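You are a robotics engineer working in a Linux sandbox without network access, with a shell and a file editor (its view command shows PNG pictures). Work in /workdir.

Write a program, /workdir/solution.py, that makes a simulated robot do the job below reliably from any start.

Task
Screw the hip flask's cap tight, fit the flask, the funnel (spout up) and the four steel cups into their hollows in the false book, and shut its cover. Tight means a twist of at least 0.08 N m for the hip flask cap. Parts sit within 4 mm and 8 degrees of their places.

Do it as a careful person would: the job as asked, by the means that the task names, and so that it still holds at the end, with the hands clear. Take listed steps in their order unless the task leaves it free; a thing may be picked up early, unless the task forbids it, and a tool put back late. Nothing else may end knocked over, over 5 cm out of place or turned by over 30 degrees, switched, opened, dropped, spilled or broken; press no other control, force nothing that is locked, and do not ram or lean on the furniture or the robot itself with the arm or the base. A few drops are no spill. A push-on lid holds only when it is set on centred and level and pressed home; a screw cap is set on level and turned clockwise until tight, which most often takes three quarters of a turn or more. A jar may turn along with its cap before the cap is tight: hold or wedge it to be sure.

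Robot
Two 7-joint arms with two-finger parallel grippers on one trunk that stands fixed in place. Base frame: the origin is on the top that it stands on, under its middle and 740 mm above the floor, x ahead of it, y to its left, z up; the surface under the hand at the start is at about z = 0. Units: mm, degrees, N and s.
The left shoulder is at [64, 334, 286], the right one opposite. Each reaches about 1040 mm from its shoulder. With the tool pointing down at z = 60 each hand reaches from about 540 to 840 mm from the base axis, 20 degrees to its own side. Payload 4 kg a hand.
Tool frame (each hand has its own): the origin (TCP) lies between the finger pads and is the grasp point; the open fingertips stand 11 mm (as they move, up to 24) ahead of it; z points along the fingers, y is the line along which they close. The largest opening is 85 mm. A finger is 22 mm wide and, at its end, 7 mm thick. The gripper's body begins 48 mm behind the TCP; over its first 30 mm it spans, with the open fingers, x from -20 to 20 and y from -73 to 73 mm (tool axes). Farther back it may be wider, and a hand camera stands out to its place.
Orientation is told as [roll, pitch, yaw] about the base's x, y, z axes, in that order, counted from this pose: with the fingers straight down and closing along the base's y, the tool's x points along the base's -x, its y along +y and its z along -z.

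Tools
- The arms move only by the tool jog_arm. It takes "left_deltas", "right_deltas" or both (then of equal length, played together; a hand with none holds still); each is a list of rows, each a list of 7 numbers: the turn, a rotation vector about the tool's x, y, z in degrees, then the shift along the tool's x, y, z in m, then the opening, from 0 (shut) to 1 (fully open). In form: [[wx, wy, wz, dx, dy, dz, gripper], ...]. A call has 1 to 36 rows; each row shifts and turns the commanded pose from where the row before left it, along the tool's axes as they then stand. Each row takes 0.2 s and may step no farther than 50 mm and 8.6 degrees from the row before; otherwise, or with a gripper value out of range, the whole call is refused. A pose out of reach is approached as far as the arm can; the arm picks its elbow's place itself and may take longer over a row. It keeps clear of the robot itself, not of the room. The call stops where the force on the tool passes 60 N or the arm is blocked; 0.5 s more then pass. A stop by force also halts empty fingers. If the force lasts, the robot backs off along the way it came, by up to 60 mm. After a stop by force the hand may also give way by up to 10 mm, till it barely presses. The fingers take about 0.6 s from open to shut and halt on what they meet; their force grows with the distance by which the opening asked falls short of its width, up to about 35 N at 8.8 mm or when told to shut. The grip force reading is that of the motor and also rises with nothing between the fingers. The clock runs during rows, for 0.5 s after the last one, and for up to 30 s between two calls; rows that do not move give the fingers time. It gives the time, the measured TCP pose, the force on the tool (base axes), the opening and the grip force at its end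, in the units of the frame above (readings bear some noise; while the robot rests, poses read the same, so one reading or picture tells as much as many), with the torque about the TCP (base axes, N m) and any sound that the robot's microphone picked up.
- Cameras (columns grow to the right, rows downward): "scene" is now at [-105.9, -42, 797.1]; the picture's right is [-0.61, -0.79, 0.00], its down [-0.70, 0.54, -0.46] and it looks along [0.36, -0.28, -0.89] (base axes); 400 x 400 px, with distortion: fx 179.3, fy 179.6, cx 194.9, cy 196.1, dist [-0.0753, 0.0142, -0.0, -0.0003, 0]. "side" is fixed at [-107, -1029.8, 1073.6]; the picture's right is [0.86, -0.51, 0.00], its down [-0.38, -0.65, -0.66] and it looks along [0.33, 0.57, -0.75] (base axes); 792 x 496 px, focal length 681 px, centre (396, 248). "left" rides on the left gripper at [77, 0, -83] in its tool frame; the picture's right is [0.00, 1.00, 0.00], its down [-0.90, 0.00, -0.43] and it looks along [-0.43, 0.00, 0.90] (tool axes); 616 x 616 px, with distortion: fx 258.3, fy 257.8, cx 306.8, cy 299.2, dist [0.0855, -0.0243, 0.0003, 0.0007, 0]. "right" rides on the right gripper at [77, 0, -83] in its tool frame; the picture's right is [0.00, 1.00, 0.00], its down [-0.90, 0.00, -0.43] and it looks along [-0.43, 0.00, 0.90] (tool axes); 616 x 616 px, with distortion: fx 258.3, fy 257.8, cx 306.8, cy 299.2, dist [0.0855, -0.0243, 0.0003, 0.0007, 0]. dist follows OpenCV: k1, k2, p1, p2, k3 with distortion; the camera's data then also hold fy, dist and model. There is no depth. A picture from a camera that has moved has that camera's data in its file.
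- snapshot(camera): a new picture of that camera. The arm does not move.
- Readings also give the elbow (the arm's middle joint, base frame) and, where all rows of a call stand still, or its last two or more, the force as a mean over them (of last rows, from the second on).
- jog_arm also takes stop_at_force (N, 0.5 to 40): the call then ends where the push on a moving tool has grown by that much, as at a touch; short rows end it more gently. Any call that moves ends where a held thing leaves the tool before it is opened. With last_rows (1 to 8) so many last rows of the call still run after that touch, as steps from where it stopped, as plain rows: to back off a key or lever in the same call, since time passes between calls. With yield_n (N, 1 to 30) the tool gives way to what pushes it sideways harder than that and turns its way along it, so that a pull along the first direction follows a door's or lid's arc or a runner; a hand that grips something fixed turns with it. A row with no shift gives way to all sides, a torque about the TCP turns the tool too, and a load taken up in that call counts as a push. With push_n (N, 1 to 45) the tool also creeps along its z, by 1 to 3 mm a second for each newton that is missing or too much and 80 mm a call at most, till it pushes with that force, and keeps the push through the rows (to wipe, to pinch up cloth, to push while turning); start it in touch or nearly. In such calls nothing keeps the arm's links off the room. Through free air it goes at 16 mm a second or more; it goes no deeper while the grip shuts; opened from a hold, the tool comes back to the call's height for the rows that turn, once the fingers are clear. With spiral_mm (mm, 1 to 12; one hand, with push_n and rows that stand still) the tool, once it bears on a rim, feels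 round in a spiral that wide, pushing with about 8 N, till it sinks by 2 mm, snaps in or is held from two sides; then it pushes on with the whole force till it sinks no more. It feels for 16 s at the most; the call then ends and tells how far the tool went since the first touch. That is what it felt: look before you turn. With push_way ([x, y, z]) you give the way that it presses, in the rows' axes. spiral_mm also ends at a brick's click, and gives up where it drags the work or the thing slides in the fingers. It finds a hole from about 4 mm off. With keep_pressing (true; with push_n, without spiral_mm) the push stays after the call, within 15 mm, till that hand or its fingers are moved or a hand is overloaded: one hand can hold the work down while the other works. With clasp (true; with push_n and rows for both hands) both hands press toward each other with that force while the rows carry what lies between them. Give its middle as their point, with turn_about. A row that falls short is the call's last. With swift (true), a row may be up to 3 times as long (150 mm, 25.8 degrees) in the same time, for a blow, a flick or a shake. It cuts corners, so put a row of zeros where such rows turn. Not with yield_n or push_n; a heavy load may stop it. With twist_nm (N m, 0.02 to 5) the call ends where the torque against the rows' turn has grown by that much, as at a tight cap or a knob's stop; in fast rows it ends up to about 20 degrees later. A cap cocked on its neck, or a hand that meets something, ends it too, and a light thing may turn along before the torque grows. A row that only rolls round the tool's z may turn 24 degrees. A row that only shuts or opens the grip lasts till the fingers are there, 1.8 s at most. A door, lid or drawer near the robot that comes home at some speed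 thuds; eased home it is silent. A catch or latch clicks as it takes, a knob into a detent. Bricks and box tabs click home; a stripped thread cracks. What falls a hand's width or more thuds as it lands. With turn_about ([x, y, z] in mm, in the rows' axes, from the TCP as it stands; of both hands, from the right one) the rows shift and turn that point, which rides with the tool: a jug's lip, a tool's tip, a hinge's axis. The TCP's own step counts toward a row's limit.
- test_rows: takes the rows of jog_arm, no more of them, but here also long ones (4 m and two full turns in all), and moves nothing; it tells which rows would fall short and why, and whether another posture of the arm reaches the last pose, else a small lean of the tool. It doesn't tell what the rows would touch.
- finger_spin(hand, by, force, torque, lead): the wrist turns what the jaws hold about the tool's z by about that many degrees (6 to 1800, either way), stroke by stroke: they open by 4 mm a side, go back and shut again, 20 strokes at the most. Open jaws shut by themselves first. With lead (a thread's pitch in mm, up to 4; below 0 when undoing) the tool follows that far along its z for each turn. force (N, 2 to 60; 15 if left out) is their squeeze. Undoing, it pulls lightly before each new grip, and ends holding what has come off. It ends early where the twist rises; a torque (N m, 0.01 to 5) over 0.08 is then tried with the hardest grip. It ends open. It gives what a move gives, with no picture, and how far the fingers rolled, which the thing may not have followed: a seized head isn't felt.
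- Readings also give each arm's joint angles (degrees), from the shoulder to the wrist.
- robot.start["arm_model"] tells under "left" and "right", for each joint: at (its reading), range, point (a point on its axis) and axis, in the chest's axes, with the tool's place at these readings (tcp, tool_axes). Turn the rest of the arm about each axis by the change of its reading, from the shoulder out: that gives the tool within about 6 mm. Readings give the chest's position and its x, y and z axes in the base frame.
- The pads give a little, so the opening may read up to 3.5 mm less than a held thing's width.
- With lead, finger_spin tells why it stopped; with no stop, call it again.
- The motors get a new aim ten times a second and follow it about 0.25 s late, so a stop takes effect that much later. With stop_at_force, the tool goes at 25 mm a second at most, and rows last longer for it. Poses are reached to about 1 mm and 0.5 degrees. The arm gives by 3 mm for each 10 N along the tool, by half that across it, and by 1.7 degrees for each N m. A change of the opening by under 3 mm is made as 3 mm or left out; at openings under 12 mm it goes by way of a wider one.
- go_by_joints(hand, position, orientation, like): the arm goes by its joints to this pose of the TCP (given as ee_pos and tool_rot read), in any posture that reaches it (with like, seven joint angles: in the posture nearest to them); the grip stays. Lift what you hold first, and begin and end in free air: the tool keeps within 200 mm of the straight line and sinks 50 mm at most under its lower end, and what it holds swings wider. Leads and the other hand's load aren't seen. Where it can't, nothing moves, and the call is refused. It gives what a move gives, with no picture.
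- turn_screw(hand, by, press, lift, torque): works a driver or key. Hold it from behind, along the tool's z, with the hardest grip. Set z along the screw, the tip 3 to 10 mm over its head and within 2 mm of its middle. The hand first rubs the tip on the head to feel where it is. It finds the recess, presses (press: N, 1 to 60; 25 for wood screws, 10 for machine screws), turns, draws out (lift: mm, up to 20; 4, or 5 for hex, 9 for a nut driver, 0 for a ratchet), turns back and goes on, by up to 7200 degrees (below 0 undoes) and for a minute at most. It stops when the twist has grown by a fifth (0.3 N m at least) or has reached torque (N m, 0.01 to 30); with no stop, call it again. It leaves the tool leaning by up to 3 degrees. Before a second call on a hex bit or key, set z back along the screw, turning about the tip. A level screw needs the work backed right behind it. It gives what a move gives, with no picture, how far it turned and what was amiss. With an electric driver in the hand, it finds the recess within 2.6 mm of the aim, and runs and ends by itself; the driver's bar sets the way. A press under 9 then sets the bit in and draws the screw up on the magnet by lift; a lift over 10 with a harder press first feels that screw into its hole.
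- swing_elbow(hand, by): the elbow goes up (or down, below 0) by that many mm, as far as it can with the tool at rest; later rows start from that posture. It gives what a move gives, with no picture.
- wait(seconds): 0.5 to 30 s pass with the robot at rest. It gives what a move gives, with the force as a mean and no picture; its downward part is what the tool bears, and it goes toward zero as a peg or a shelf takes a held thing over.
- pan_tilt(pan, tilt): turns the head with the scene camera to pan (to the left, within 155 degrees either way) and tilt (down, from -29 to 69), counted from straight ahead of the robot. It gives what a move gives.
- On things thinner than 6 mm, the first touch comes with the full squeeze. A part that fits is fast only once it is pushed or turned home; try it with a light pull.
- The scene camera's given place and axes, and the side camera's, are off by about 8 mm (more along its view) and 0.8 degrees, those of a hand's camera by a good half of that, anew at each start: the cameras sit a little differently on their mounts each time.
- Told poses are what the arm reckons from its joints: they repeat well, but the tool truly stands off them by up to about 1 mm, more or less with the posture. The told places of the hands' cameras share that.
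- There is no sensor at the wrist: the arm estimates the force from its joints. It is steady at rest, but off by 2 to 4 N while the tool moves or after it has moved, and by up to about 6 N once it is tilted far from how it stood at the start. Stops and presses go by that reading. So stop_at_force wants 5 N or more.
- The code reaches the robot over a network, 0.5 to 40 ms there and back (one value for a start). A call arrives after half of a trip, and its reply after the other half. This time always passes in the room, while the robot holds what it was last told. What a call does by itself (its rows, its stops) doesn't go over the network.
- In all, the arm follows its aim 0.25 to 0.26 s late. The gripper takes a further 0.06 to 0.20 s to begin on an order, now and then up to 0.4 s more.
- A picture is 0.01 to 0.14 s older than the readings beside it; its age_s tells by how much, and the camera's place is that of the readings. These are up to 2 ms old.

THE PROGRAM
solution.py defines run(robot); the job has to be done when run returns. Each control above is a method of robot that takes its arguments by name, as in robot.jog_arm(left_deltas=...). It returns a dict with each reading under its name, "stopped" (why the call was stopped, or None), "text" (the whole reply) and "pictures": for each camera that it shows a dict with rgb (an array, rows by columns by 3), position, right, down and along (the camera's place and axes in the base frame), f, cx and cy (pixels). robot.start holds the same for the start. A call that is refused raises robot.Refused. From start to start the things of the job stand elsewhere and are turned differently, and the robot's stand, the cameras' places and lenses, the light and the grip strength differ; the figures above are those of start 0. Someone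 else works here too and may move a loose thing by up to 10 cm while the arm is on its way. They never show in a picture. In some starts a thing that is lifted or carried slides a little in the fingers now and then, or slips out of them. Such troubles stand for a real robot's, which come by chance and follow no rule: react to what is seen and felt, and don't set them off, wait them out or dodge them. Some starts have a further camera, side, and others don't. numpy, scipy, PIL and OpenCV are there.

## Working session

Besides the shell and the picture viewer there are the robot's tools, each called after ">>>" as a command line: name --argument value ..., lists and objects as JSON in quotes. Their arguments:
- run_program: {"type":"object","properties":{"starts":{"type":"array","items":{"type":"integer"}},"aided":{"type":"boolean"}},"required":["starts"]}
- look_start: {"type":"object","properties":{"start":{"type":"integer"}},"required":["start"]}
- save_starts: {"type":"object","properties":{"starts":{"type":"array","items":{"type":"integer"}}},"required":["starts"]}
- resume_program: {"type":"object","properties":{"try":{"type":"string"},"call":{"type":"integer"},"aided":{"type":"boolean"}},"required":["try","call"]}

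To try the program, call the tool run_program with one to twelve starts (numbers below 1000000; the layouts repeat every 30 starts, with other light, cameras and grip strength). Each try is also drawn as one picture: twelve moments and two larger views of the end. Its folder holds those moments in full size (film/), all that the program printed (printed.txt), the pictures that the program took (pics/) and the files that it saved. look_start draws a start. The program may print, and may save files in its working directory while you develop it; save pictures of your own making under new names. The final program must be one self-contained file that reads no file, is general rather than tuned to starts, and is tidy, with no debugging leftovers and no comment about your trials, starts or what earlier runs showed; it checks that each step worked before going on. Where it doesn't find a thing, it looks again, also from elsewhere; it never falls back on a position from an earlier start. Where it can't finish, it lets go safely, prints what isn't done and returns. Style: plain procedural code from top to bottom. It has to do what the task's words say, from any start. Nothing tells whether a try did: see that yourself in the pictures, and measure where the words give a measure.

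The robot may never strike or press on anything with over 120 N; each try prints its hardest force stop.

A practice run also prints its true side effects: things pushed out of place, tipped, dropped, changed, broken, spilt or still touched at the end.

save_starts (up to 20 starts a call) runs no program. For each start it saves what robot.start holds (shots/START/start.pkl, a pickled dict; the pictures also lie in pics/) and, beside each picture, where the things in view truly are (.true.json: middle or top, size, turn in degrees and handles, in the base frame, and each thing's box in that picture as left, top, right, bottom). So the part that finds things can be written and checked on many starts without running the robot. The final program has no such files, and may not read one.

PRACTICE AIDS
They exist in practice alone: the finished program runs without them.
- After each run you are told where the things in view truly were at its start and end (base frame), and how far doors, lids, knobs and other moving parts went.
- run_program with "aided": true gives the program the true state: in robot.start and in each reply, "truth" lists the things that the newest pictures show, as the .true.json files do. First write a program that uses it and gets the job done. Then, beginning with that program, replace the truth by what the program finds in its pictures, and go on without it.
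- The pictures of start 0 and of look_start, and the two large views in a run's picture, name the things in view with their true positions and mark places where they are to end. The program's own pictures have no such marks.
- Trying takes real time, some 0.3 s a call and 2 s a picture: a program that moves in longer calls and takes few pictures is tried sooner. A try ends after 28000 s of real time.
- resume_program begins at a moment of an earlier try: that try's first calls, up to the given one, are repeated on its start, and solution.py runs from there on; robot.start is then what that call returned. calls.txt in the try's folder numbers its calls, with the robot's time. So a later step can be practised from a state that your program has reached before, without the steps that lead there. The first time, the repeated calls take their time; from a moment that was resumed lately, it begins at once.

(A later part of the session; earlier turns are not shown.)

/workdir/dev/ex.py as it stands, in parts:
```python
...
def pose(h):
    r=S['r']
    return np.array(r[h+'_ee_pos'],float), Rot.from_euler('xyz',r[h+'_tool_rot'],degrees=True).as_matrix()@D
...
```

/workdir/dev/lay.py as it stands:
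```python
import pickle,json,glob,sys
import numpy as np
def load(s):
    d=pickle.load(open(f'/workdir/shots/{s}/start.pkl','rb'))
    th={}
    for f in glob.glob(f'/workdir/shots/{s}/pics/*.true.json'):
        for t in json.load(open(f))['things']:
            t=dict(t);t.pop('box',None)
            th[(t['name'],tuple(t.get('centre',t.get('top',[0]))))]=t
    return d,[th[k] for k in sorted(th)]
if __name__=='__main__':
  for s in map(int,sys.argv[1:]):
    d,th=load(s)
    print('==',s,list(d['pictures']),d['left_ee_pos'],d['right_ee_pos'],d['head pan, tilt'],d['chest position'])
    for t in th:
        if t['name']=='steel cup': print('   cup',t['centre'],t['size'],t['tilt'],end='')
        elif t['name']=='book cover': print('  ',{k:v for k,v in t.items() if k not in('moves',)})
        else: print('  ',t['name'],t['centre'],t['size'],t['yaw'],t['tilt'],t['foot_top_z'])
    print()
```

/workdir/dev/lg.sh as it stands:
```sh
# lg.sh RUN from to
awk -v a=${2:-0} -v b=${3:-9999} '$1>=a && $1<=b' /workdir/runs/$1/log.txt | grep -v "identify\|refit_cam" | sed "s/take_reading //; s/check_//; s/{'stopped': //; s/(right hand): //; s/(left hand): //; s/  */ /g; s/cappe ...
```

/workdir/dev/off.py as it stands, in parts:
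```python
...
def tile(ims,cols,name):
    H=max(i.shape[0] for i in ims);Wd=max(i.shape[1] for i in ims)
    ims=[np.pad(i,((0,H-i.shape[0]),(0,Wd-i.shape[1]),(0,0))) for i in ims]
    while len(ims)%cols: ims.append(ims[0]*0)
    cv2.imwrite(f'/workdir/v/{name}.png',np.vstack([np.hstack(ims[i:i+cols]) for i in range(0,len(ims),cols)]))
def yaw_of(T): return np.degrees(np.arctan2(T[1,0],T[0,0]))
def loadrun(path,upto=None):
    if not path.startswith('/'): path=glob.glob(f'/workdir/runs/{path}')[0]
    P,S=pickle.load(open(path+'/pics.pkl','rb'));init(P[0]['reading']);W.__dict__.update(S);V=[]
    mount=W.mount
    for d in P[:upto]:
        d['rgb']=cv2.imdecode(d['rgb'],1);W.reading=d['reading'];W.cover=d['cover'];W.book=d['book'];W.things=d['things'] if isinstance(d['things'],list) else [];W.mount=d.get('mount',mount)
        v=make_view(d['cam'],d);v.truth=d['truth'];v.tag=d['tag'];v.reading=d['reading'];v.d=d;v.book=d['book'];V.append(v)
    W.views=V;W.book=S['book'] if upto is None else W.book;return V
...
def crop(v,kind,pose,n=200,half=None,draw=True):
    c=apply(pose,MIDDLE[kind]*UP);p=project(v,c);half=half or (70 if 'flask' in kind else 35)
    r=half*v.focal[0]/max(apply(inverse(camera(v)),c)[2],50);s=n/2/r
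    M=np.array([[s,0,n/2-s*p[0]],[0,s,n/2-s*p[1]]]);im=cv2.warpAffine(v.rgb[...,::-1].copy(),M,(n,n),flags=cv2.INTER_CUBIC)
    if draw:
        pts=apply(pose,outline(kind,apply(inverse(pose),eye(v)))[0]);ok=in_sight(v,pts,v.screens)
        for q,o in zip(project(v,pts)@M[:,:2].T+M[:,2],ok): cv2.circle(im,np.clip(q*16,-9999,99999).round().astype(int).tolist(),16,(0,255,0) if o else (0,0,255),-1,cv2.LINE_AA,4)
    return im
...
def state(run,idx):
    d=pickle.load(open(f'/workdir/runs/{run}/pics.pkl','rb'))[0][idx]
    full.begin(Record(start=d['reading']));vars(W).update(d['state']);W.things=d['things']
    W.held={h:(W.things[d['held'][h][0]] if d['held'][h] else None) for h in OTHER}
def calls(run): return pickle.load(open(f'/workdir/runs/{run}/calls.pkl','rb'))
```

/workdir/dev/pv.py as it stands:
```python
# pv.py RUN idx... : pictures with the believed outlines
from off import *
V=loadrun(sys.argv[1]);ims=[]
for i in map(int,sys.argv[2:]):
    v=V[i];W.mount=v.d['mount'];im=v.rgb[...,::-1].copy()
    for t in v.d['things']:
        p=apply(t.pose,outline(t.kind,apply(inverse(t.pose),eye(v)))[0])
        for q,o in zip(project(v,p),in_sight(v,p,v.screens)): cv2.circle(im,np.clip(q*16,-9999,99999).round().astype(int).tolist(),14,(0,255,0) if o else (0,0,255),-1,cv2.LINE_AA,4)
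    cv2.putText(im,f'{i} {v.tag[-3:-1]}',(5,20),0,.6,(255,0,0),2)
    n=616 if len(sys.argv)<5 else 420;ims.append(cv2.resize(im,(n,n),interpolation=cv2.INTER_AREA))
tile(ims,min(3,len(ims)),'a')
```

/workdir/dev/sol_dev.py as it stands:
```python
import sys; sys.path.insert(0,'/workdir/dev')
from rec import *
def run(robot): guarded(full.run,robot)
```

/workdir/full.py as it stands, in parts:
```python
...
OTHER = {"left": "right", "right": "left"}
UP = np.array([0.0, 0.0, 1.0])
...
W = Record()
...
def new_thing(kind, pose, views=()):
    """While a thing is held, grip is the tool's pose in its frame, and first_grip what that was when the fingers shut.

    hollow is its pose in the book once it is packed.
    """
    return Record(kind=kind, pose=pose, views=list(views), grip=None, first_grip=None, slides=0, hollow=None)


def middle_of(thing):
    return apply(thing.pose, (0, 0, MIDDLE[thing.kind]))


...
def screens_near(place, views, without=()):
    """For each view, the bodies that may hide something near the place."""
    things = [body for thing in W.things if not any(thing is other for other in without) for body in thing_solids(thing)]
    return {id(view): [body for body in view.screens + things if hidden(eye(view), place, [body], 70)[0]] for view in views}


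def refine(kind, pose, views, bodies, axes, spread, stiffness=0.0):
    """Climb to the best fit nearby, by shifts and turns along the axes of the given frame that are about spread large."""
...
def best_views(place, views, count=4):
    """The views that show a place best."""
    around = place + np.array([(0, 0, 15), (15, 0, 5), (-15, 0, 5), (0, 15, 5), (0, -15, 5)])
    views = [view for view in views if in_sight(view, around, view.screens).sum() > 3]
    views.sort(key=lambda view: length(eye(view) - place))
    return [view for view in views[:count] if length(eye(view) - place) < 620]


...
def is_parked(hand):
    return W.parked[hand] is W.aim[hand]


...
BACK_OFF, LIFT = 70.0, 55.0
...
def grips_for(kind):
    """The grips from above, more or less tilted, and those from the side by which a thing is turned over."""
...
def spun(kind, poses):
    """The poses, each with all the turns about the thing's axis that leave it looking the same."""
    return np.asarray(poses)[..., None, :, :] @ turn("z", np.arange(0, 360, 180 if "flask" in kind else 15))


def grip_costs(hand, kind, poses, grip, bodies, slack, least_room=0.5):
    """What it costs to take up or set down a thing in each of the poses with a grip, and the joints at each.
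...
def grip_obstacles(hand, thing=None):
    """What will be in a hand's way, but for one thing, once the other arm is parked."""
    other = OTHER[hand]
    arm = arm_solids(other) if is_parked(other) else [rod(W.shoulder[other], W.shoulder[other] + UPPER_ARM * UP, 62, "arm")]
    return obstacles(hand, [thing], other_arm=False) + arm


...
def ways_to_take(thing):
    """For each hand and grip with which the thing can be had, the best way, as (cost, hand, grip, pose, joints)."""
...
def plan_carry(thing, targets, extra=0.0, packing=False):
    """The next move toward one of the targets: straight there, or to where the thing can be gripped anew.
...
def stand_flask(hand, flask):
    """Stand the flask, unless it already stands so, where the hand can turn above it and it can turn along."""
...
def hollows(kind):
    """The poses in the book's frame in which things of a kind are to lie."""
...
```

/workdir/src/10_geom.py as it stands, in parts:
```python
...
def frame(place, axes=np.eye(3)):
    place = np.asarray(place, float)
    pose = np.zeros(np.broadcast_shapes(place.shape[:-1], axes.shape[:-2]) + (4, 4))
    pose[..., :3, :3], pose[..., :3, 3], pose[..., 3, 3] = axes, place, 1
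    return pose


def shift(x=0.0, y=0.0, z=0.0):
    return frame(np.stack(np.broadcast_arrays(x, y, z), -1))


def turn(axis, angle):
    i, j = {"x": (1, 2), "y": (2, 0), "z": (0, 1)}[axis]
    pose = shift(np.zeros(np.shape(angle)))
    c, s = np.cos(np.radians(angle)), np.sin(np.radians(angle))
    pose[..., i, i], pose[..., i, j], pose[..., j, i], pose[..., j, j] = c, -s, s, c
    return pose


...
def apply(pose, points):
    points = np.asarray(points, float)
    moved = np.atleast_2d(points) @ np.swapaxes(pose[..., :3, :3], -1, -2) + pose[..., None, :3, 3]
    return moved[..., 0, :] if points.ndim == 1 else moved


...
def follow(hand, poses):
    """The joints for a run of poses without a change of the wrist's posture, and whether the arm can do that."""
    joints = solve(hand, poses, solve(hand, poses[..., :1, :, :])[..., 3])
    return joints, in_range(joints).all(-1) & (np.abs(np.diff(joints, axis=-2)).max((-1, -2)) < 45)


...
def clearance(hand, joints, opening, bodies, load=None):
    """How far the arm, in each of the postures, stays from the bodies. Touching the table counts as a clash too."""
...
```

>>> run_program --starts '[5,13]'

```text
start 5: the program ran to its end; ended at 560 s after 365 calls; force stops 0; side effects: none; picture: runs/030_start5/film.png
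truly, at the start (base frame, mm): false book middle [333.0, -263.0, 24.0], turned -152.0 degrees; hip flask middle [274.0, -496.0, 53.0], turned 73.0 degrees; small steel funnel middle [324.0, -612.0, 19.0], turned -169.0 degrees; steel cup middle [447.0, -592.0, 18.0], turned -32.0 degrees; steel cup middle [574.0, -619.0, 18.0], turned -121.0 degrees; steel cup middle [199.0, -49.0, 18.0], turned -155.0 degrees; steel cup middle [0.0, -128.0, 18.0], turned 76.0 degrees; hip flask cap middle [245.0, -565.0, 8.0], turned 116.0 degrees; book cover middle [481.0, -185.0, 94.0], turned to 150.0 degrees (shut 0.0, open 150.0)
truly, at the end (base frame, mm): false book middle [329.0, -263.0, 24.0], turned -153.0 degrees; hip flask middle [340.0, -216.0, 16.0], turned -153.0 degrees; small steel funnel middle [391.0, -318.0, 25.0], turned -112.0 degrees; steel cup middle [302.0, -308.0, 24.0], turned 145.0 degrees; steel cup middle [276.0, -260.0, 24.0], turned -155.0 degrees; steel cup middle [326.0, -356.0, 24.0], turned -174.0 degrees; steel cup middle [253.0, -212.0, 24.0], turned -17.0 degrees; hip flask cap middle [363.0, -261.0, 16.0], turned 27.0 degrees
truly, parts that move: book cover turns from 0 (shut) to 150 (open) degrees: 150 at the start, -0 to 150 on the way, -0 at the end
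At 291 s: the capped flask has slid in the fingers.
At 305 s: the capped flask is not where it was.
At 446 s: the cup did not come to lie between the fingers.
The job is done.

start 13: the program ran to its end; ended at 640 s after 412 calls; force stops 0; side effects: none; picture: runs/030_start13/film.png
truly, at the start (base frame, mm): false book middle [402.0, -346.0, 24.0], turned -136.0 degrees; hip flask middle [525.0, -493.0, 53.0], turned -19.0 degrees; small steel funnel middle [320.0, -638.0, 19.0], turned 92.0 degrees; steel cup middle [260.0, -515.0, 18.0], turned -74.0 degrees; steel cup middle [375.0, -532.0, 18.0], turned -71.0 degrees; steel cup middle [225.0, -412.0, 18.0], turned 61.0 degrees; steel cup middle [8.0, -211.0, 18.0], turned -160.0 degrees; hip flask cap middle [460.0, -726.0, 8.0], turned -176.0 degrees; book cover middle [522.0, -228.0, 94.0], turned to 150.0 degrees (shut 0.0, open 150.0)
truly, at the end (base frame, mm): false book middle [401.0, -349.0, 24.0], turned -134.0 degrees; hip flask middle [395.0, -301.0, 16.0], turned 45.0 degrees; small steel funnel middle [476.0, -380.0, 25.0], turned 137.0 degrees; steel cup middle [311.0, -324.0, 24.0], turned -168.0 degrees; steel cup middle [388.0, -402.0, 24.0], turned -70.0 degrees; steel cup middle [349.0, -362.0, 24.0], turned 151.0 degrees; steel cup middle [427.0, -438.0, 24.0], turned -126.0 degrees; hip flask cap middle [431.0, -337.0, 16.0], turned 45.0 degrees
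truly, parts that move: book cover turns from 0 (shut) to 150 (open) degrees: 150 at the start, -0 to 150 on the way, -0 at the end
At 109 s: the cap did not come to lie between the fingers.
At 377 s: the cup has slipped out of the fingers.
The job is done.
```

View /workdir/runs/030_start5/film.png

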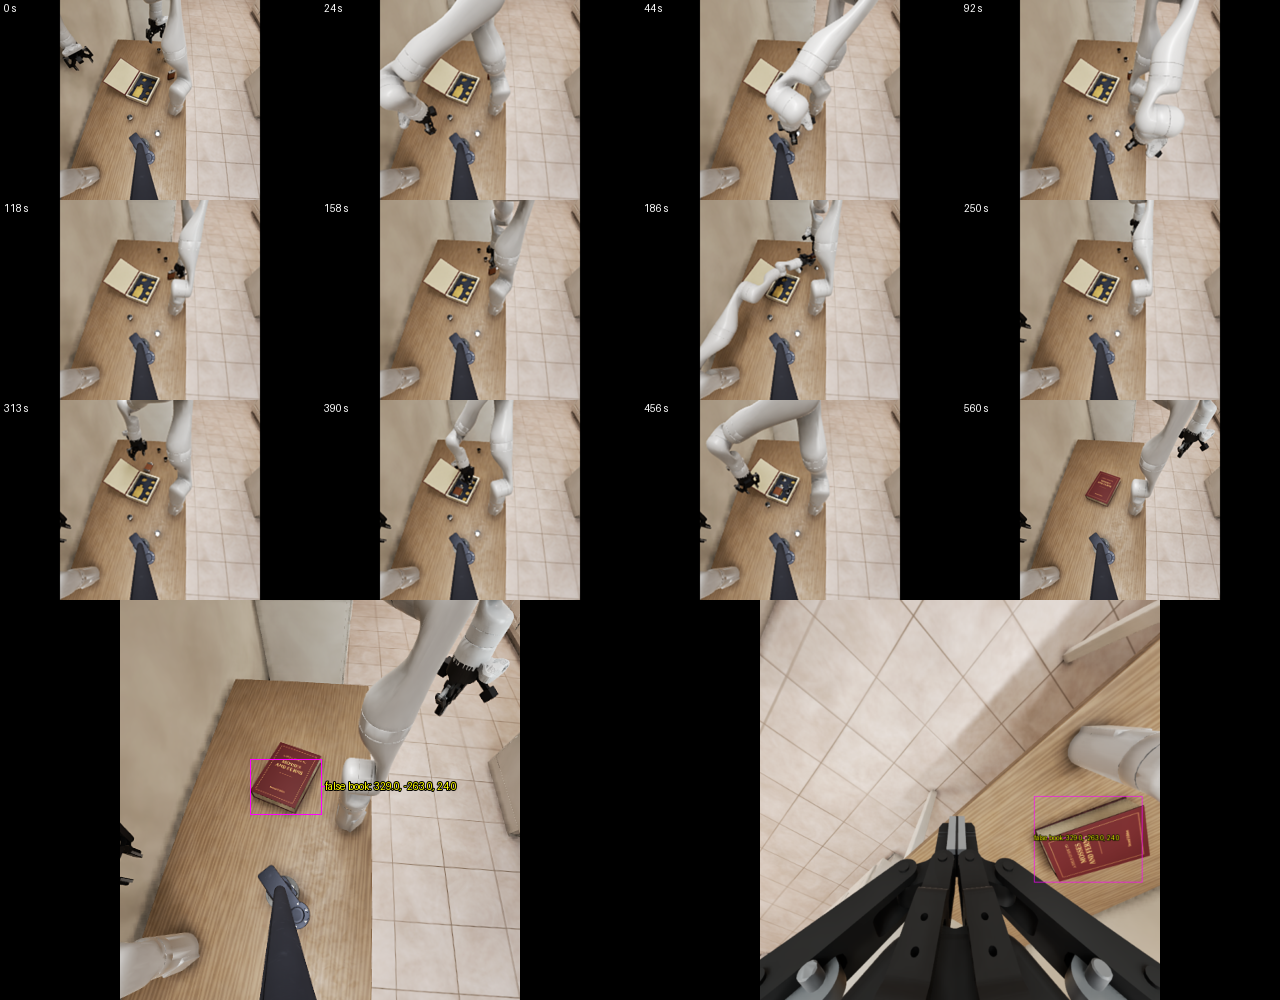

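```bash
cd /workdir; ls runs/030_start5; df -h . | tail -1; du -sh runs; cp dev/sol_dev.py solution.py
```

```text
calls.txt
film
film.png
pics
printed.txt
solution.py
/dev/vda        252G  3.2G   78G   4% /
1.4G	runs
```

>>> run_program --starts '[0,7,1,4,8,15,28,29]' --aided true

```text
start 0: the program ran to its end; ended at 318 s after 173 calls; force stops 0; side effects: none; picture: runs/031_start0/film.png
truly, at the start (base frame, mm): false book middle [253.0, -363.0, 24.0], turned 132.0 degrees; hip flask middle [402.0, -581.0, 53.0], turned 138.0 degrees; small steel funnel middle [264.0, -544.0, 19.0], turned 124.0 degrees; steel cup middle [380.0, -655.0, 18.0], turned -179.0 degrees; steel cup middle [510.0, -587.0, 18.0], turned 32.0 degrees; steel cup middle [32.0, -166.0, 18.0], turned -54.0 degrees; steel cup middle [218.0, -184.0, 18.0], turned -63.0 degrees; hip flask cap middle [452.0, -644.0, 8.0], turned 30.0 degrees; book cover middle [365.0, -488.0, 94.0], turned to 150.0 degrees (shut 0.0, open 150.0)
truly, at the end (base frame, mm): false book middle [253.0, -363.0, 24.0], turned 132.0 degrees; hip flask middle [594.0, -388.0, 53.0], turned 120.0 degrees; small steel funnel middle [264.0, -544.0, 19.0], turned 124.0 degrees; steel cup middle [380.0, -655.0, 18.0], turned -179.0 degrees; steel cup middle [510.0, -587.0, 18.0], turned 32.0 degrees; steel cup middle [32.0, -166.0, 18.0], turned -54.0 degrees; steel cup middle [218.0, -184.0, 18.0], turned -63.0 degrees; hip flask cap middle [594.0, -388.0, 104.0], turned -97.0 degrees
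truly, parts that move: book cover turns from 0 (shut) to 150 (open) degrees: 150 at the start, 92.4 to 150 on the way, 92.4 at the end
At 303 s: there is no way to move the capped flask.
At 303 s: there is no way to move the capped flask.
At 303 s: there is no way to move the capped flask.
At 303 s: there is no way to move the capped flask.
At 303 s: there is no way to move the capped flask.
At 303 s: there is no way to move the capped flask.
Not done: a cup is not in its hollow; a cup is not in its hollow; a cup is not in its hollow; a capped flask is not in its hollow; a funnel is not in its hollow; a cup is not in its hollow; the cover is not shut.
real 519 sim 318.0

start 7: the program ran to its end; ended at 635 s after 411 calls; force stops 0; side effects: none; picture: runs/031_start7/film.png
truly, at the start (base frame, mm): false book middle [523.0, -479.0, 24.0], turned -18.0 degrees; hip flask middle [644.0, -656.0, 10.0], turned 69.0 degrees; small steel funnel middle [442.0, -734.0, 19.0], turned -126.0 degrees; steel cup middle [435.0, -619.0, 18.0], turned 51.0 degrees; steel cup middle [726.0, -597.0, 18.0], turned 35.0 degrees; steel cup middle [141.0, -508.0, 18.0], turned 130.0 degrees; steel cup middle [118.0, -255.0, 18.0], turned -142.0 degrees; hip flask cap middle [551.0, -755.0, 9.0], turned 84.0 degrees; book cover middle [363.0, -427.0, 94.0], turned to 150.0 degrees (shut 0.0, open 150.0)
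truly, at the end (base frame, mm): false book middle [526.0, -479.0, 24.0], turned -17.0 degrees; hip flask middle [487.0, -505.0, 16.0], turned 163.0 degrees; small steel funnel middle [520.0, -398.0, 25.0], turned -84.0 degrees; steel cup middle [561.0, -518.0, 24.0], turned -11.0 degrees; steel cup middle [579.0, -467.0, 24.0], turned 4.0 degrees; steel cup middle [546.0, -570.0, 24.0], turned -116.0 degrees; steel cup middle [595.0, -415.0, 24.0], turned 19.0 degrees; hip flask cap middle [502.0, -457.0, 16.0], turned -17.0 degrees; left binocular barrel middle [-465.0, 352.0, 60.0], turned -45.0 degrees
truly, parts that move: book cover turns from 0 (shut) to 150 (open) degrees: 150 at the start, -0 to 150 on the way, -0 at the end
At 121 s: the cap did not come to lie between the fingers.
The job is done.
real 905 sim 635.2

start 1: the program ran to its end; ended at 698 s after 497 calls; force stops 0; side effects: none; picture: runs/031_start1/film.png
truly, at the start (base frame, mm): false book middle [263.0, -226.0, 24.0], turned -43.0 degrees; hip flask middle [300.0, -461.0, 53.0], turned 120.0 degrees; small steel funnel middle [458.0, -560.0, 19.0], turned -47.0 degrees; steel cup middle [448.0, -724.0, 18.0], turned 81.0 degrees; steel cup middle [343.0, -545.0, 18.0], turned -164.0 degrees; steel cup middle [-20.0, -225.0, 18.0], turned -172.0 degrees; hip flask cap middle [196.0, -526.0, 8.0], turned 129.0 degrees; book cover middle [140.0, -111.0, 94.0], turned to 150.0 degrees (shut 0.0, open 150.0)
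truly, at the end (base frame, mm): false book middle [261.0, -224.0, 24.0], turned -45.0 degrees; hip flask middle [214.0, -229.0, 16.0], turned 136.0 degrees; small steel funnel middle [293.0, -148.0, 25.0], turned -92.0 degrees; steel cup middle [275.0, -275.0, 24.0], turned -9.0 degrees; steel cup middle [314.0, -237.0, 24.0], turned 107.0 degrees; steel cup middle [352.0, -198.0, 24.0], turned -97.0 degrees; steel cup middle [237.0, -314.0, 24.0], turned 30.0 degrees; hip flask cap middle [249.0, -193.0, 16.0], turned -44.0 degrees
truly, parts that move: book cover turns from 0 (shut) to 150 (open) degrees: 150 at the start, -0 to 150 on the way, -0 at the end
At 378 s: the cup has slid in the fingers.
At 458 s: the cup has slid in the fingers.
At 602 s: the cup does not go down into its place.
The job is done.
real 1004 sim 697.6

start 4: the program ran to its end; ended at 109 s after 51 calls; force stops 0; side effects: none; picture: runs/031_start4/film.png
truly, at the start (base frame, mm): false book middle [478.0, -371.0, 24.0], turned -4.0 degrees; hip flask middle [641.0, -434.0, 10.0], turned 136.0 degrees; small steel funnel middle [566.0, -788.0, 19.0], turned 42.0 degrees; steel cup middle [538.0, -557.0, 18.0], turned 179.0 degrees; steel cup middle [587.0, -494.0, 18.0], turned -16.0 degrees; steel cup middle [131.0, -440.0, 18.0], turned 81.0 degrees; steel cup middle [147.0, -301.0, 18.0], turned -158.0 degrees; hip flask cap middle [562.0, -678.0, 8.0], turned 64.0 degrees; book cover middle [310.0, -359.0, 94.0], turned to 150.0 degrees (shut 0.0, open 150.0)
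truly, at the end (base frame, mm): false book middle [478.0, -371.0, 24.0], turned -4.0 degrees; hip flask middle [641.0, -434.0, 10.0], turned 136.0 degrees; small steel funnel middle [566.0, -788.0, 19.0], turned 42.0 degrees; steel cup middle [538.0, -557.0, 18.0], turned 179.0 degrees; steel cup middle [587.0, -494.0, 18.0], turned -16.0 degrees; steel cup middle [131.0, -440.0, 18.0], turned 81.0 degrees; steel cup middle [147.0, -301.0, 18.0], turned -158.0 degrees; hip flask cap middle [562.0, -678.0, 8.0], turned 64.0 degrees
truly, parts that move: book cover turns from 0 (shut) to 150 (open) degrees: 150 at the start, 150 to 150 on the way, 150 at the end
At 97 s: there is no way to move the flask.
At 97 s: there is no way to move the flask.
At 97 s: there is no way to move the flask.
At 97 s: there is no way to move the flask.
At 97 s: there is no way to move the flask.
At 97 s: there is no way to move the flask.
Not done: the cap is not tight; a cup is not in its hollow; a cup is not in its hollow; a cup is not in its hollow; a cup is not in its hollow; a funnel is not in its hollow; a flask is not in its hollow; the cover is not shut.
real 197 sim 109.1

start 8: the program ran to its end; ended at 540 s after 362 calls; force stops 0; side effects: none; picture: runs/031_start8/film.png
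truly, at the start (base frame, mm): false book middle [250.0, -573.0, 24.0], turned -107.0 degrees; hip flask middle [44.0, -589.0, 53.0], turned -128.0 degrees; small steel funnel middle [309.0, -793.0, 19.0], turned 122.0 degrees; steel cup middle [117.0, -757.0, 18.0], turned 95.0 degrees; steel cup middle [24.0, -899.0, 18.0], turned 90.0 degrees; steel cup middle [26.0, -412.0, 18.0], turned 162.0 degrees; steel cup middle [9.0, -171.0, 18.0], turned 178.0 degrees; hip flask cap middle [209.0, -855.0, 8.0], turned -145.0 degrees; book cover middle [299.0, -413.0, 94.0], turned to 150.0 degrees (shut 0.0, open 150.0)
truly, at the end (base frame, mm): false book middle [250.0, -574.0, 24.0], turned -107.0 degrees; hip flask middle [223.0, -534.0, 16.0], turned 72.0 degrees; small steel funnel middle [332.0, -568.0, 25.0], turned 128.0 degrees; steel cup middle [263.0, -626.0, 24.0], turned 47.0 degrees; steel cup middle [210.0, -610.0, 24.0], turned 169.0 degrees; steel cup middle [314.0, -641.0, 24.0], turned 129.0 degrees; steel cup middle [159.0, -595.0, 24.0], turned 159.0 degrees; hip flask cap middle [272.0, -549.0, 16.0], turned -108.0 degrees; right binocular barrel middle [148.0, 398.0, 57.0], turned -78.0 degrees
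truly, parts that move: book cover turns from 0 (shut) to 150 (open) degrees: 150 at the start, -0 to 150 on the way, -0 at the end
At 299 s: the funnel has slipped out of the fingers.
At 344 s: the cup has slid in the fingers.
The job is done.
real 822 sim 540.5

start 15: the program ran to its end; ended at 606 s after 365 calls; force stops 0; side effects: none; picture: runs/031_start15/film.png
truly, at the start (base frame, mm): false book middle [303.0, -87.0, 24.0], turned 146.0 degrees; hip flask middle [38.0, -245.0, 53.0], turned 164.0 degrees; small steel funnel middle [162.0, -564.0, 19.0], turned 175.0 degrees; steel cup middle [119.0, -466.0, 18.0], turned -125.0 degrees; steel cup middle [11.0, -492.0, 18.0], turned 102.0 degrees; steel cup middle [-19.0, -95.0, 18.0], turned 13.0 degrees; steel cup middle [105.0, -105.0, 18.0], turned -45.0 degrees; hip flask cap middle [-15.0, -199.0, 8.0], turned -146.0 degrees; book cover middle [442.0, -182.0, 94.0], turned to 150.0 degrees (shut 0.0, open 150.0)
truly, at the end (base frame, mm): false book middle [298.0, -85.0, 24.0], turned 146.0 degrees; hip flask middle [344.0, -71.0, 16.0], turned 146.0 degrees; small steel funnel middle [280.0, -164.0, 25.0], turned -114.0 degrees; steel cup middle [276.0, -36.0, 24.0], turned -99.0 degrees; steel cup middle [215.0, -126.0, 24.0], turned -97.0 degrees; steel cup middle [306.0, 8.0, 24.0], turned -35.0 degrees; steel cup middle [246.0, -81.0, 24.0], turned 10.0 degrees; hip flask cap middle [315.0, -113.0, 16.0], turned -34.0 degrees
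truly, parts that move: book cover turns from 0 (shut) to 150 (open) degrees: 150 at the start, -0 to 150 on the way, -0 at the end
The job is done.
real 890 sim 605.9

start 28: the program ran to its end; ended at 552 s after 341 calls; force stops 0; side effects: none; picture: runs/031_start28/film.png
truly, at the start (base frame, mm): false book middle [336.0, -378.0, 24.0], turned -178.0 degrees; hip flask middle [91.0, -445.0, 53.0], turned 118.0 degrees; small steel funnel middle [297.0, -608.0, 19.0], turned -148.0 degrees; steel cup middle [446.0, -672.0, 18.0], turned -127.0 degrees; steel cup middle [541.0, -511.0, 18.0], turned -18.0 degrees; steel cup middle [-25.0, -282.0, 18.0], turned -175.0 degrees; steel cup middle [68.0, -159.0, 18.0], turned 34.0 degrees; hip flask cap middle [481.0, -580.0, 8.0], turned -140.0 degrees; book cover middle [504.0, -372.0, 94.0], turned to 150.0 degrees (shut 0.0, open 150.0)
truly, at the end (base frame, mm): false book middle [333.0, -379.0, 24.0], turned -179.0 degrees; hip flask middle [362.0, -341.0, 16.0], turned -179.0 degrees; small steel funnel middle [365.0, -453.0, 25.0], turned -148.0 degrees; steel cup middle [288.0, -408.0, 24.0], turned 69.0 degrees; steel cup middle [285.0, -299.0, 24.0], turned -8.0 degrees; steel cup middle [289.0, -461.0, 24.0], turned -127.0 degrees; hip flask cap middle [362.0, -392.0, 16.0], turned -179.0 degrees
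truly, parts that move: book cover turns from 0 (shut) to 150 (open) degrees: 150 at the start, -0 to 150 on the way, -0 at the end
At 362 s: the cup has slid in the fingers.
The job is done.
real 848 sim 551.5

start 29: the program ran to its end; ended at 611 s after 375 calls; force stops 0; side effects: none; picture: runs/031_start29/film.png
truly, at the start (base frame, mm): false book middle [315.0, -356.0, 24.0], turned 136.0 degrees; hip flask middle [430.0, -743.0, 53.0], turned -129.0 degrees; small steel funnel middle [310.0, -614.0, 19.0], turned -7.0 degrees; steel cup middle [534.0, -738.0, 18.0], turned 146.0 degrees; steel cup middle [408.0, -689.0, 18.0], turned 31.0 degrees; steel cup middle [86.0, -418.0, 18.0], turned 23.0 degrees; steel cup middle [195.0, -264.0, 18.0], turned -133.0 degrees; book cover middle [437.0, -473.0, 94.0], turned to 150.0 degrees (shut 0.0, open 150.0)
truly, at the end (base frame, mm): false book middle [315.0, -356.0, 24.0], turned 136.0 degrees; hip flask middle [362.0, -350.0, 16.0], turned 136.0 degrees; small steel funnel middle [284.0, -432.0, 25.0], turned 41.0 degrees; steel cup middle [264.0, -344.0, 24.0], turned -87.0 degrees; steel cup middle [301.0, -304.0, 24.0], turned 138.0 degrees; steel cup middle [338.0, -267.0, 24.0], turned -7.0 degrees; steel cup middle [226.0, -384.0, 24.0], turned -147.0 degrees
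truly, parts that move: book cover turns from 0 (shut) to 150 (open) degrees: 150 at the start, -0 to 150 on the way, -0 at the end
At 345 s: the capped flask has slipped out of the fingers.
The job is done.
real 887 sim 611.1
```

```bash
cd /workdir/dev; grep fit_packed ../runs/031_start28/log.txt | tr -s ' ' | cut -c1-130; sh lg.sh 031_start0 250 330 150 | grep -v "swing_elbow\|go_by\|held" | head -8; for s in 7 1 8 15 28 29 0; do grep -h "set_cap_on\|tighten_cap" ../runs/031_start$s/log.txt | tr '\n' ' '; echo; done
cat > /tmp/a.py <<'E'
import sys; sys.path.insert(0,'/workdir/dev')
from off import *
C=calls('031_start28')
for c in C[::-1]:
    T=[t for t in c[2].get('truth') or [] if t['name']=='steel cup']
    if len(T)==4: print(c[0],c[2]['time'],[(t['centre'],t['tilt']) for t in T]);break
state('031_start4',-1);print([(t.kind,np.int32(middle_of(t)),int(yaw_of(t.pose))) for t in W.things])
fl=[t for t in W.things if 'flask' in t.kind][0]
for hand in ['right']:
  bodies=grip_obstacles(hand,fl)
  for g in grips_for('flask'):
    tools=(spun('flask',fl.pose)@g.pose).reshape(-1,4,4)
    for t in tools:
      if t[2,2]>-.05: continue
      run,able=follow(hand,np.array([shift(z=z)@t for z in (LIFT,20)]+[t@shift(z=-z) for z in (0,15,35,BACK_OFF)]))
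      if g.tilt>0: print(hand,g.tilt,able,[[(n,c) for n in set(b.name for b in bodies) if (c:=round(float(clearance(hand,run[2:],o,[b for b in bodies if b.name==n]).min()),1))<3 and n in('book','thing')] for o in (72,64)])
E
python3 /tmp/a.py; python3 pv.py 031_start4 1 2
```

```text
514.5 fit_packed cup 0.53 [-0.8 0.8 0.4 1.3 -0.5 -0. ] True err[-0.4 -0.7 1.1] tilt 1/0 
514.5 fit_packed cup 0.56 [-0.1 -0. -0.4 0.6 -1.2 0. ] True err[-1. -0.8 0.3] tilt 1/0 
514.5 fit_packed funnel 0.50 [-1. 0.8 0.9 0.8 3.1 0. ] True err[-1.7 -1.6 1.1] tilt 3/0 
514.5 fit_packed cup 0.52 [-0.5 -0.4 0.9 -0.5 -0.7 0. ] True err[-0.7 1. 1.6] tilt 1/0 
514.5 fit_packed cup 0.54 [-0.7 -0.1 -0.9 -0.4 -0.4 -0. ] True err[ 0.3 -1. -0.2] tilt 1/0 
514.5 fit_packed capped flask 0.65 [ 0.6 0. -0.4 0.2 -0.4 0.1] True err[ 0.7 -1.1 -0.2] tilt 90/90 
268.7 right [589.7, -460.1, 159.1] 'the twist at the wrist rose to the torque asked for', 'fingers rolled': '2.0', 'strokes': '2'} 
274.8 tighten_cap [(86.0, 105.0), (136.0, -112.0)] (131s)
274.8 PLAN G [ 592 -459 33] right tilt 0 w18.5 cost 176 cover 92 final False to [ 593 -388 0] 
289.6 PLAN G [ 592 -459 33] right tilt 0 w18.5 cost 176 cover 92 final False to [ 593 -388 0] 
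299.1 right [591.5, -389.6, 124.6] 'row 8 FORCE'} 
302.7 resting G [0.7, 0.7] err[-1.1 -0.3 0. ] tilt 0/0 
302.7 set_down right [ 593 -388 0] (20s)
302.7 PLAN TROUBLE there is no way to move the G [0.7, 0.7]
262.1 set_cap_on z99.3 [(53.0, 121.0), (123.0, -37.0)] (34s) 355.5 tighten_cap [(86.0, -30.0), (137.0, 173.0)] (132s) 
141.8 set_cap_on z99.6 [(53.0, 120.0), (123.0, -62.0)] (35s) 238.9 tighten_cap [(87.0, -120.0), (138.0, 57.0)] (158s) 
134.7 set_cap_on z98.8 [(53.0, -128.0), (123.0, -10.0)] (36s) 225.2 tighten_cap [(88.0, 75.0), (138.0, -167.0)] (156s) 
204.9 set_cap_on z99.1 [(53.0, 40.0), (124.0, -150.0)] (74s) 305.4 tighten_cap [(86.0, 135.0), (137.0, -54.0)] (142s) 
163.8 set_cap_on z99.5 [(53.0, 20.0), (124.0, 96.0)] (47s) 254.7 tighten_cap [(122.0, -90.0), (173.0, -14.0)] (142s) 
211.8 set_cap_on z99.1 [(53.0, -129.0), (124.0, 104.0)] (45s) 341.4 tighten_cap [(86.0, 105.0), (137.0, -23.0)] (207s) 
186.6 set_cap_on z99.2 [(53.0, 179.0), (124.0, -39.0)] (48s) 274.8 tighten_cap [(86.0, 105.0), (136.0, -112.0)] (131s) 
332 536.5 [([288.0, -408.0, 24.0], 0), ([287.0, -353.0, 24.0], 0), ([285.0, -299.0, 24.0], 0), ([289.0, -461.0, 24.0], 0)]
[('cup', array([ 586, -493,   18], dtype=int32), 0), ('cup', array([ 537, -556,   18], dtype=int32), 0), ('cup', array([ 130, -440,   18], dtype=int32), 0), ('cup', array([ 146, -300,   18], dtype=int32), 0), ('funnel', array([ 566, -787,   13], dtype=int32), 0), ('flask', array([ 636, -438,    9], dtype=int32), -44)]
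right 15 True [[('book', -67.7), ('thing', -67.7)], [('book', -67.7), ('thing', -67.7)]]
right 30 True [[('book', -34.3), ('thing', -34.3)], [('book', -34.3), ('thing', -34.3)]]
right 45 True [[('book', -10.6), ('thing', -23.0)], [('book', -10.7), ('thing', -23.0)]]
right 60 True [[('book', -8.9), ('thing', -1.8)], [('book', -11.0), ('thing', -3.7)]]
right 90 True [[], []]
right 84 True [[], []]
right 96 True [[], []]
right 78 True [[], []]
right 102 True [[], []]
right 70 True [[], []]
right 110 True [[], []]
right 60 True [[], []]
right 120 True [[], []]
```

View /workdir/v/a.png

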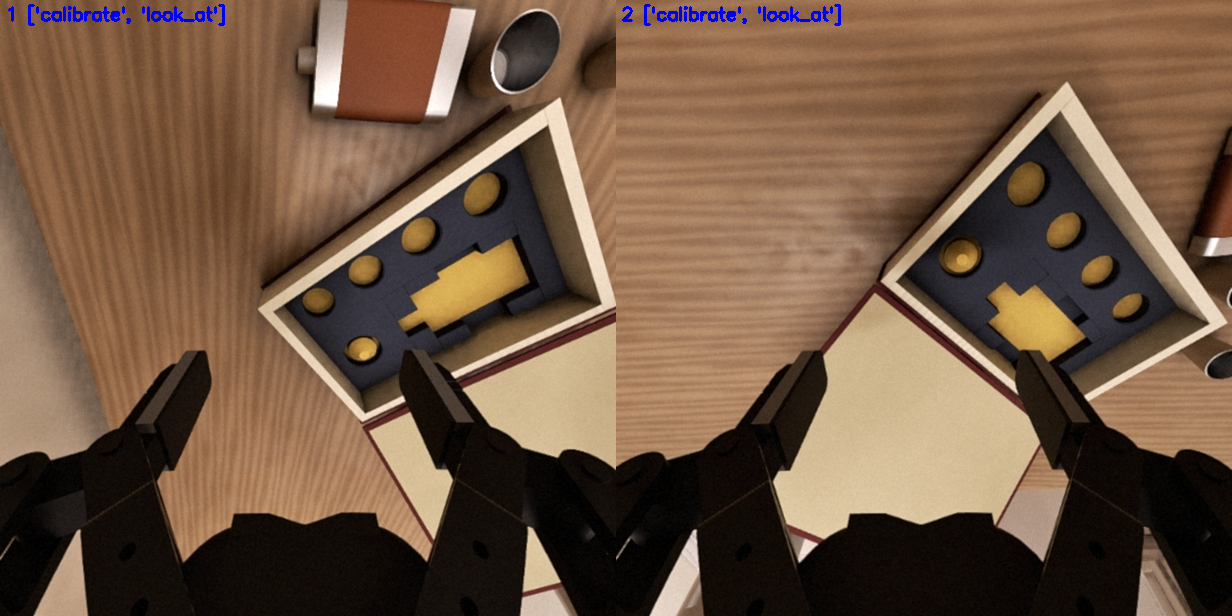

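```bash
cd /workdir/dev && cat > /tmp/a.py <<'E'
import sys; sys.path.insert(0,'/workdir/dev')
from off import *
state('031_start4',-1);W.clutter=[];W.things.append(new_thing('cap',shift(562,-678)))
fl=[t for t in W.things if 'flask' in t.kind][0]
print(W.table_x,W.table_y,yaw_of(W.table),[(round(w[0]),w[1],w[2].tilt) for w in ways_to_take(fl)],is_parked('left'))
print(fl.pose.round(3).tolist())
full.carry=lambda t,T:print(len(T),plan_carry(t,T).cost)
try: stand_flask('right',fl)
except Trouble as e: print(e)
state('031_start0',-1);W.cover=150
fl=[t for t in W.things if 'flask' in t.kind][0]
print(W.book[:3,3],[(round(w[0]),w[1],w[2].tilt) for w in ways_to_take(fl)])
T=W.book@np.array(hollows('capped flask'))
for hand in OTHER:
  bodies=grip_obstacles(hand,fl)
  for g in grips_for('capped flask'):
    if not g.packs: continue
    for t in (spun('capped flask',T)@g.pose).reshape(-1,4,4):
      if t[2,2]>-.05: continue
      run,able=follow(hand,np.array([shift(z=z)@t for z in (LIFT,20)]+[t@shift(z=-z) for z in (0,15,35,BACK_OFF)]))
      if able: print(hand,g.tilt,[(n,c) for n in set(b.name for b in bodies) if (c:=round(float(clearance(hand,run[2:],62,[b for b in bodies if b.name==n]).min()),1))<3],grip_costs(hand,fl.kind,spun('capped flask',T),g,bodies,4)[0])
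E
python3 /tmp/a.py
```

```text
[-135.3 1064.7] (np.float64(-272.2927351422752), np.float64(424.24896835323375)) -45.75 [] True
[[0.714, 0.0, -0.7, 669.476], [-0.7, 0.0, -0.714, -405.126], [0.0, 1.0, 0.0, 9.8], [0.0, 0.0, 0.0, 1.0]]
there is no way to move the flask
[ 254.6 -365.8    0. ] [(7, 'right', 0), (0, 'right', 0), (1, 'right', 15), (2, 'right', -15), (5, 'right', 30), (18, 'right', 45)]
left 96 [] [[5.7 inf]]
left -96 [] [[inf 5.7]]
left 102 [('book', 2.5)] [[4.7 inf]]
left -102 [('book', 2.5)] [[inf 4.7]]
left 110 [('cover', 2.2), ('book', 0.9)] [[13.5  inf]]
left -110 [('cover', 2.2), ('book', 0.9)] [[ inf 13.5]]
right 96 [] [[7.2 inf]]
right -96 [] [[inf 7.1]]
right 102 [('book', 2.5)] [[7.1 inf]]
right -102 [('book', 2.5)] [[inf 5.7]]
right -110 [('cover', 2.2), ('book', 0.9)] [[ inf 13.5]]
```

```bash
cd /workdir/dev && for r in 031_start8 031_start29 029_start14; do sh lg.sh $r 0 999 120 | grep -v "swing_elbow\|go_by" | grep -B2 "^[0-9.]* TROUBLE.*slipped"; done; cat > /tmp/a.py <<'E'
import glob,re
for f in sorted(glob.glob('/workdir/runs/0[23][91]_*/log.txt')):
    t0=None;o=[]
    for l in open(f):
        w=l.split()
        if len(w)<2: continue
        if w[1]=='take' and w[2]!='TROUBLE': t0=float(w[0]);o.append('|'+w[3][:3])
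        if w[1]=='SLIDE': o.append(f"s{float(w[0])-t0:.0f}"+str([round(float(x)) for x in re.findall(r'-?\d+\.\d*',l.split('[')[1].split(']')[0])]).replace(' ',''))
        if w[1]=='take_reading' and 'slipped' in l: o.append(f"OUT{float(w[0])-t0:.0f}")
    if o: print(f.split('/')[-2],' '.join(o))
E
python3 /tmp/a.py; sh lg.sh 031_start1 560 640 130 | grep -v "swing_elbow\|go_by"
```

```text
297.9 held 0.64 w8.4 [-0.8 0. 1.3 -0.4] err[ 0.1 0.7 -0.5] tilt 0/0 pic34 
297.9 SLIDE funnel [66.2 7.5 82.1 -0.1] down [-0. 0. 1.] w 0.0
299.2 TROUBLE the funnel has slipped out of the fingers [0.62, 0.64]
341.4 PLAN G [ 601 -472 34] right tilt 0 w18.5 cost 52 cover 150 final False to [ 637 -578 0] 
341.4 SLIDE G [ 51.1 -38.5 69.4 83.9] down [0. 0. 1.] w 0.0
344.7 TROUBLE the G has slipped out of the fingers [0.44, 0.51]
328.1 take left G tilt 70 w58.0 f31.5 (11s)
329.9 held 0.69 w58.0 [-0.1 0.1 -0.2 0.2] err[-0.5 0.6 -0.1] tilt 0/0 pic28 
334.4 TROUBLE the G has slipped out of the fingers [0.53, 0.69]
--
386.9 held 0.63 w8.4 [ 0.3 0.8 -0.2 0.2] err[-0.8 0. 0.3] tilt 2/0 pic37 
386.9 SLIDE funnel [52.2 81.6 98.4 -0.7] down [-0.3 -0. 1. ] w 0.0
388.9 TROUBLE the funnel has slipped out of the fingers [0.64, 0.63]
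029_start0 |fla OUT1 |cap s28[0,0,53,1] |cap OUT2 |cap |cap |cap |cap |cap |cap |cap |cap |cap |cap |cap |cap |cap |cap |cap OUT2 |cap |cap |cap |cap |cap |cap |cap |cap
029_start14 |cap s34[2,0,52,0] |cap OUT6 |cap |fun s2[52,82,98,-1] OUT4 |fun |cup |cup |cup s7[0,1,0,-5] |cup
029_start3 |fla |cap s25[0,-1,52,2] |cap |cap |fun |cup |cup |cup |cup
029_start7 |cap |cap s2[1,0,0,178] |fla |fla |cap |fla |cap |cap |fla |cap
031_start0 |fla |cap s34[3,0,52,1]
031_start1 |cap |cap s27[0,-1,52,0] |cap |fun |cup |cup |cup |cup |cup |cup |cup
031_start15 |fla |cap s37[2,0,52,1] |cap |fun |cup |cup |cup |cup
031_start28 |fla |cap s31[2,0,52,1] |cap |fun |cup |cup |cup |cup |cup
031_start29 |cap s29[0,-1,52,1] s147[51,-38,69,84] OUT151 |cap |fun |cup |cup |cup |cup
031_start7 |cap |cap |fla |cap s24[0,0,52,1] |cap |fun |cup |cup |cup |cup
031_start8 |cap s25[0,0,53,0] |cap |fun s2[66,8,82,0] OUT3 |fun |cup s2[1,0,-3,-5] |cup |cup |cup |cup |cup
560.8 left [243.4, -317.2, 65.3] 'row 4 FORCE'} 
561.5 held 0.47 w36.8 [ 0.3 -0.1 0. 0.8] err[ 0.1 -1. 0. ] tilt 0/1 pic70 
562.6 held 0.51 w36.8 [0.6 0.2 0.1 0.1] err[-0.4 -1. -0.4] tilt 1/1 pic71 
566.9 left [241.3, -316.2, 64.9] 'row 5 FORCE'} 
571.9 left [243.1, -315.2, 65.3] 'row 4 FORCE'} 
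576.9 left [241.2, -317.6, 65.2] 'row 4 FORCE'} 
577.6 held 0.51 w36.8 [0.3 0.3 0.1 0.2] err[ 0.3 -0.6 -1.2] tilt 0/1 pic72 
578.8 held 0.51 w36.8 [0.7 0.1 0.1 0.1] err[ 0.1 -0.8 -0.3] tilt 1/1 pic73 
581.5 left [239.9, -314.2, 59.8] 'row 5 FORCE'} 
585.5 left [244.6, -318.3, 65.4] 'row 3 FORCE'} 
588.6 left [242.0, -314.6, 63.5] 'row 5 FORCE'} 
591.9 left [240.8, -316.7, 63.8] 'row 5 FORCE'} 
595.8 left [244.7, -316.9, 65.7] 'row 4 FORCE'} 
600.5 left [242.2, -317.9, 64.6] 'row 4 FORCE'} 
601.5 set_down TROUBLE the cup does not go down into its place [0.51, 0.51]
602.8 back_off 
602.8 PLAN cup [ 242 -317 62] left tilt 0 w37 cost 30 cover 91 final False to [ 513 -171 0] 
606.4 held 0.54 w36.8 [-0. 0.6 0.3 2.1] err[ 1.3 -0.7 -0.7] tilt 2/2 pic74 
608.9 held 0.37 w36.8 [0. 0. 0.7 0.3] err[ 1.9 -0.2 -0.8] tilt 2/1 pic75 
614.7 resting cup [0.64, 0.64] err[-0.3 -0.2 0.5] tilt 0/0 
614.7 set_down left [ 513 -171 0] (15s)
614.7 PLAN cup [ 511 -172 0] left tilt 0 w37 cost 6 cover 91 final True to [ 236 -313 6] 
616.9 resting cup [0.63, 0.66] err[-0.3 -0.2 0.5] tilt 0/0 
624.7 take left cup tilt 0 w36.8 f41.2 (9s)
626.4 held 0.50 w36.8 [0.5 0.3 0.6 0.4] err[0.3 0.1 0. ] tilt 0/0 pic78 
634.6 held 0.58 w36.8 [ 1.6 0.3 0.9 -0.3] err[-1.4 -0.3 -0.1] tilt 1/0 pic79 
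637.1 held 0.57 w36.8 [1.4 0.5 1. 0.4] err[-0.7 -0.4 0. ] tilt 1/1 pic80 
```

```bash
cd /workdir/dev; grep "identify.*flask" ../runs/031_start4/log.txt; cat > /tmp/a.py <<'E'
import sys; sys.path.insert(0,'/workdir/dev')
from off import *
V=loadrun('031_start4');fl=[t for t in W.things if 'flask' in t.kind][0];W.things=[t for t in W.things if t is not fl]
p=middle_of(fl)*(1,1,0);B=best_views(p,V[:-2]);S=screens_near(p,B);ims=[]
for pose in (fl.pose,fl.pose@shift(z=94)@turn('y',180)):
    r=refine('flask',pose,B,S,frame(p),(1.5,1.5,0,0,0,4));print(r[1],apply(r[0],53*UP));ims+=[crop(v,'flask',r[0],170) for v in B]
tile(ims,4,'a')
E
python3 /tmp/a.py
```

```text
69.8 identify [ 663 -459] flask 90 0.62 n4 (10s)
0.6273243822557174 [ 632.2 -442.8    9.8]
0.641214654301832 [ 640.7 -434.2    9.8]
```

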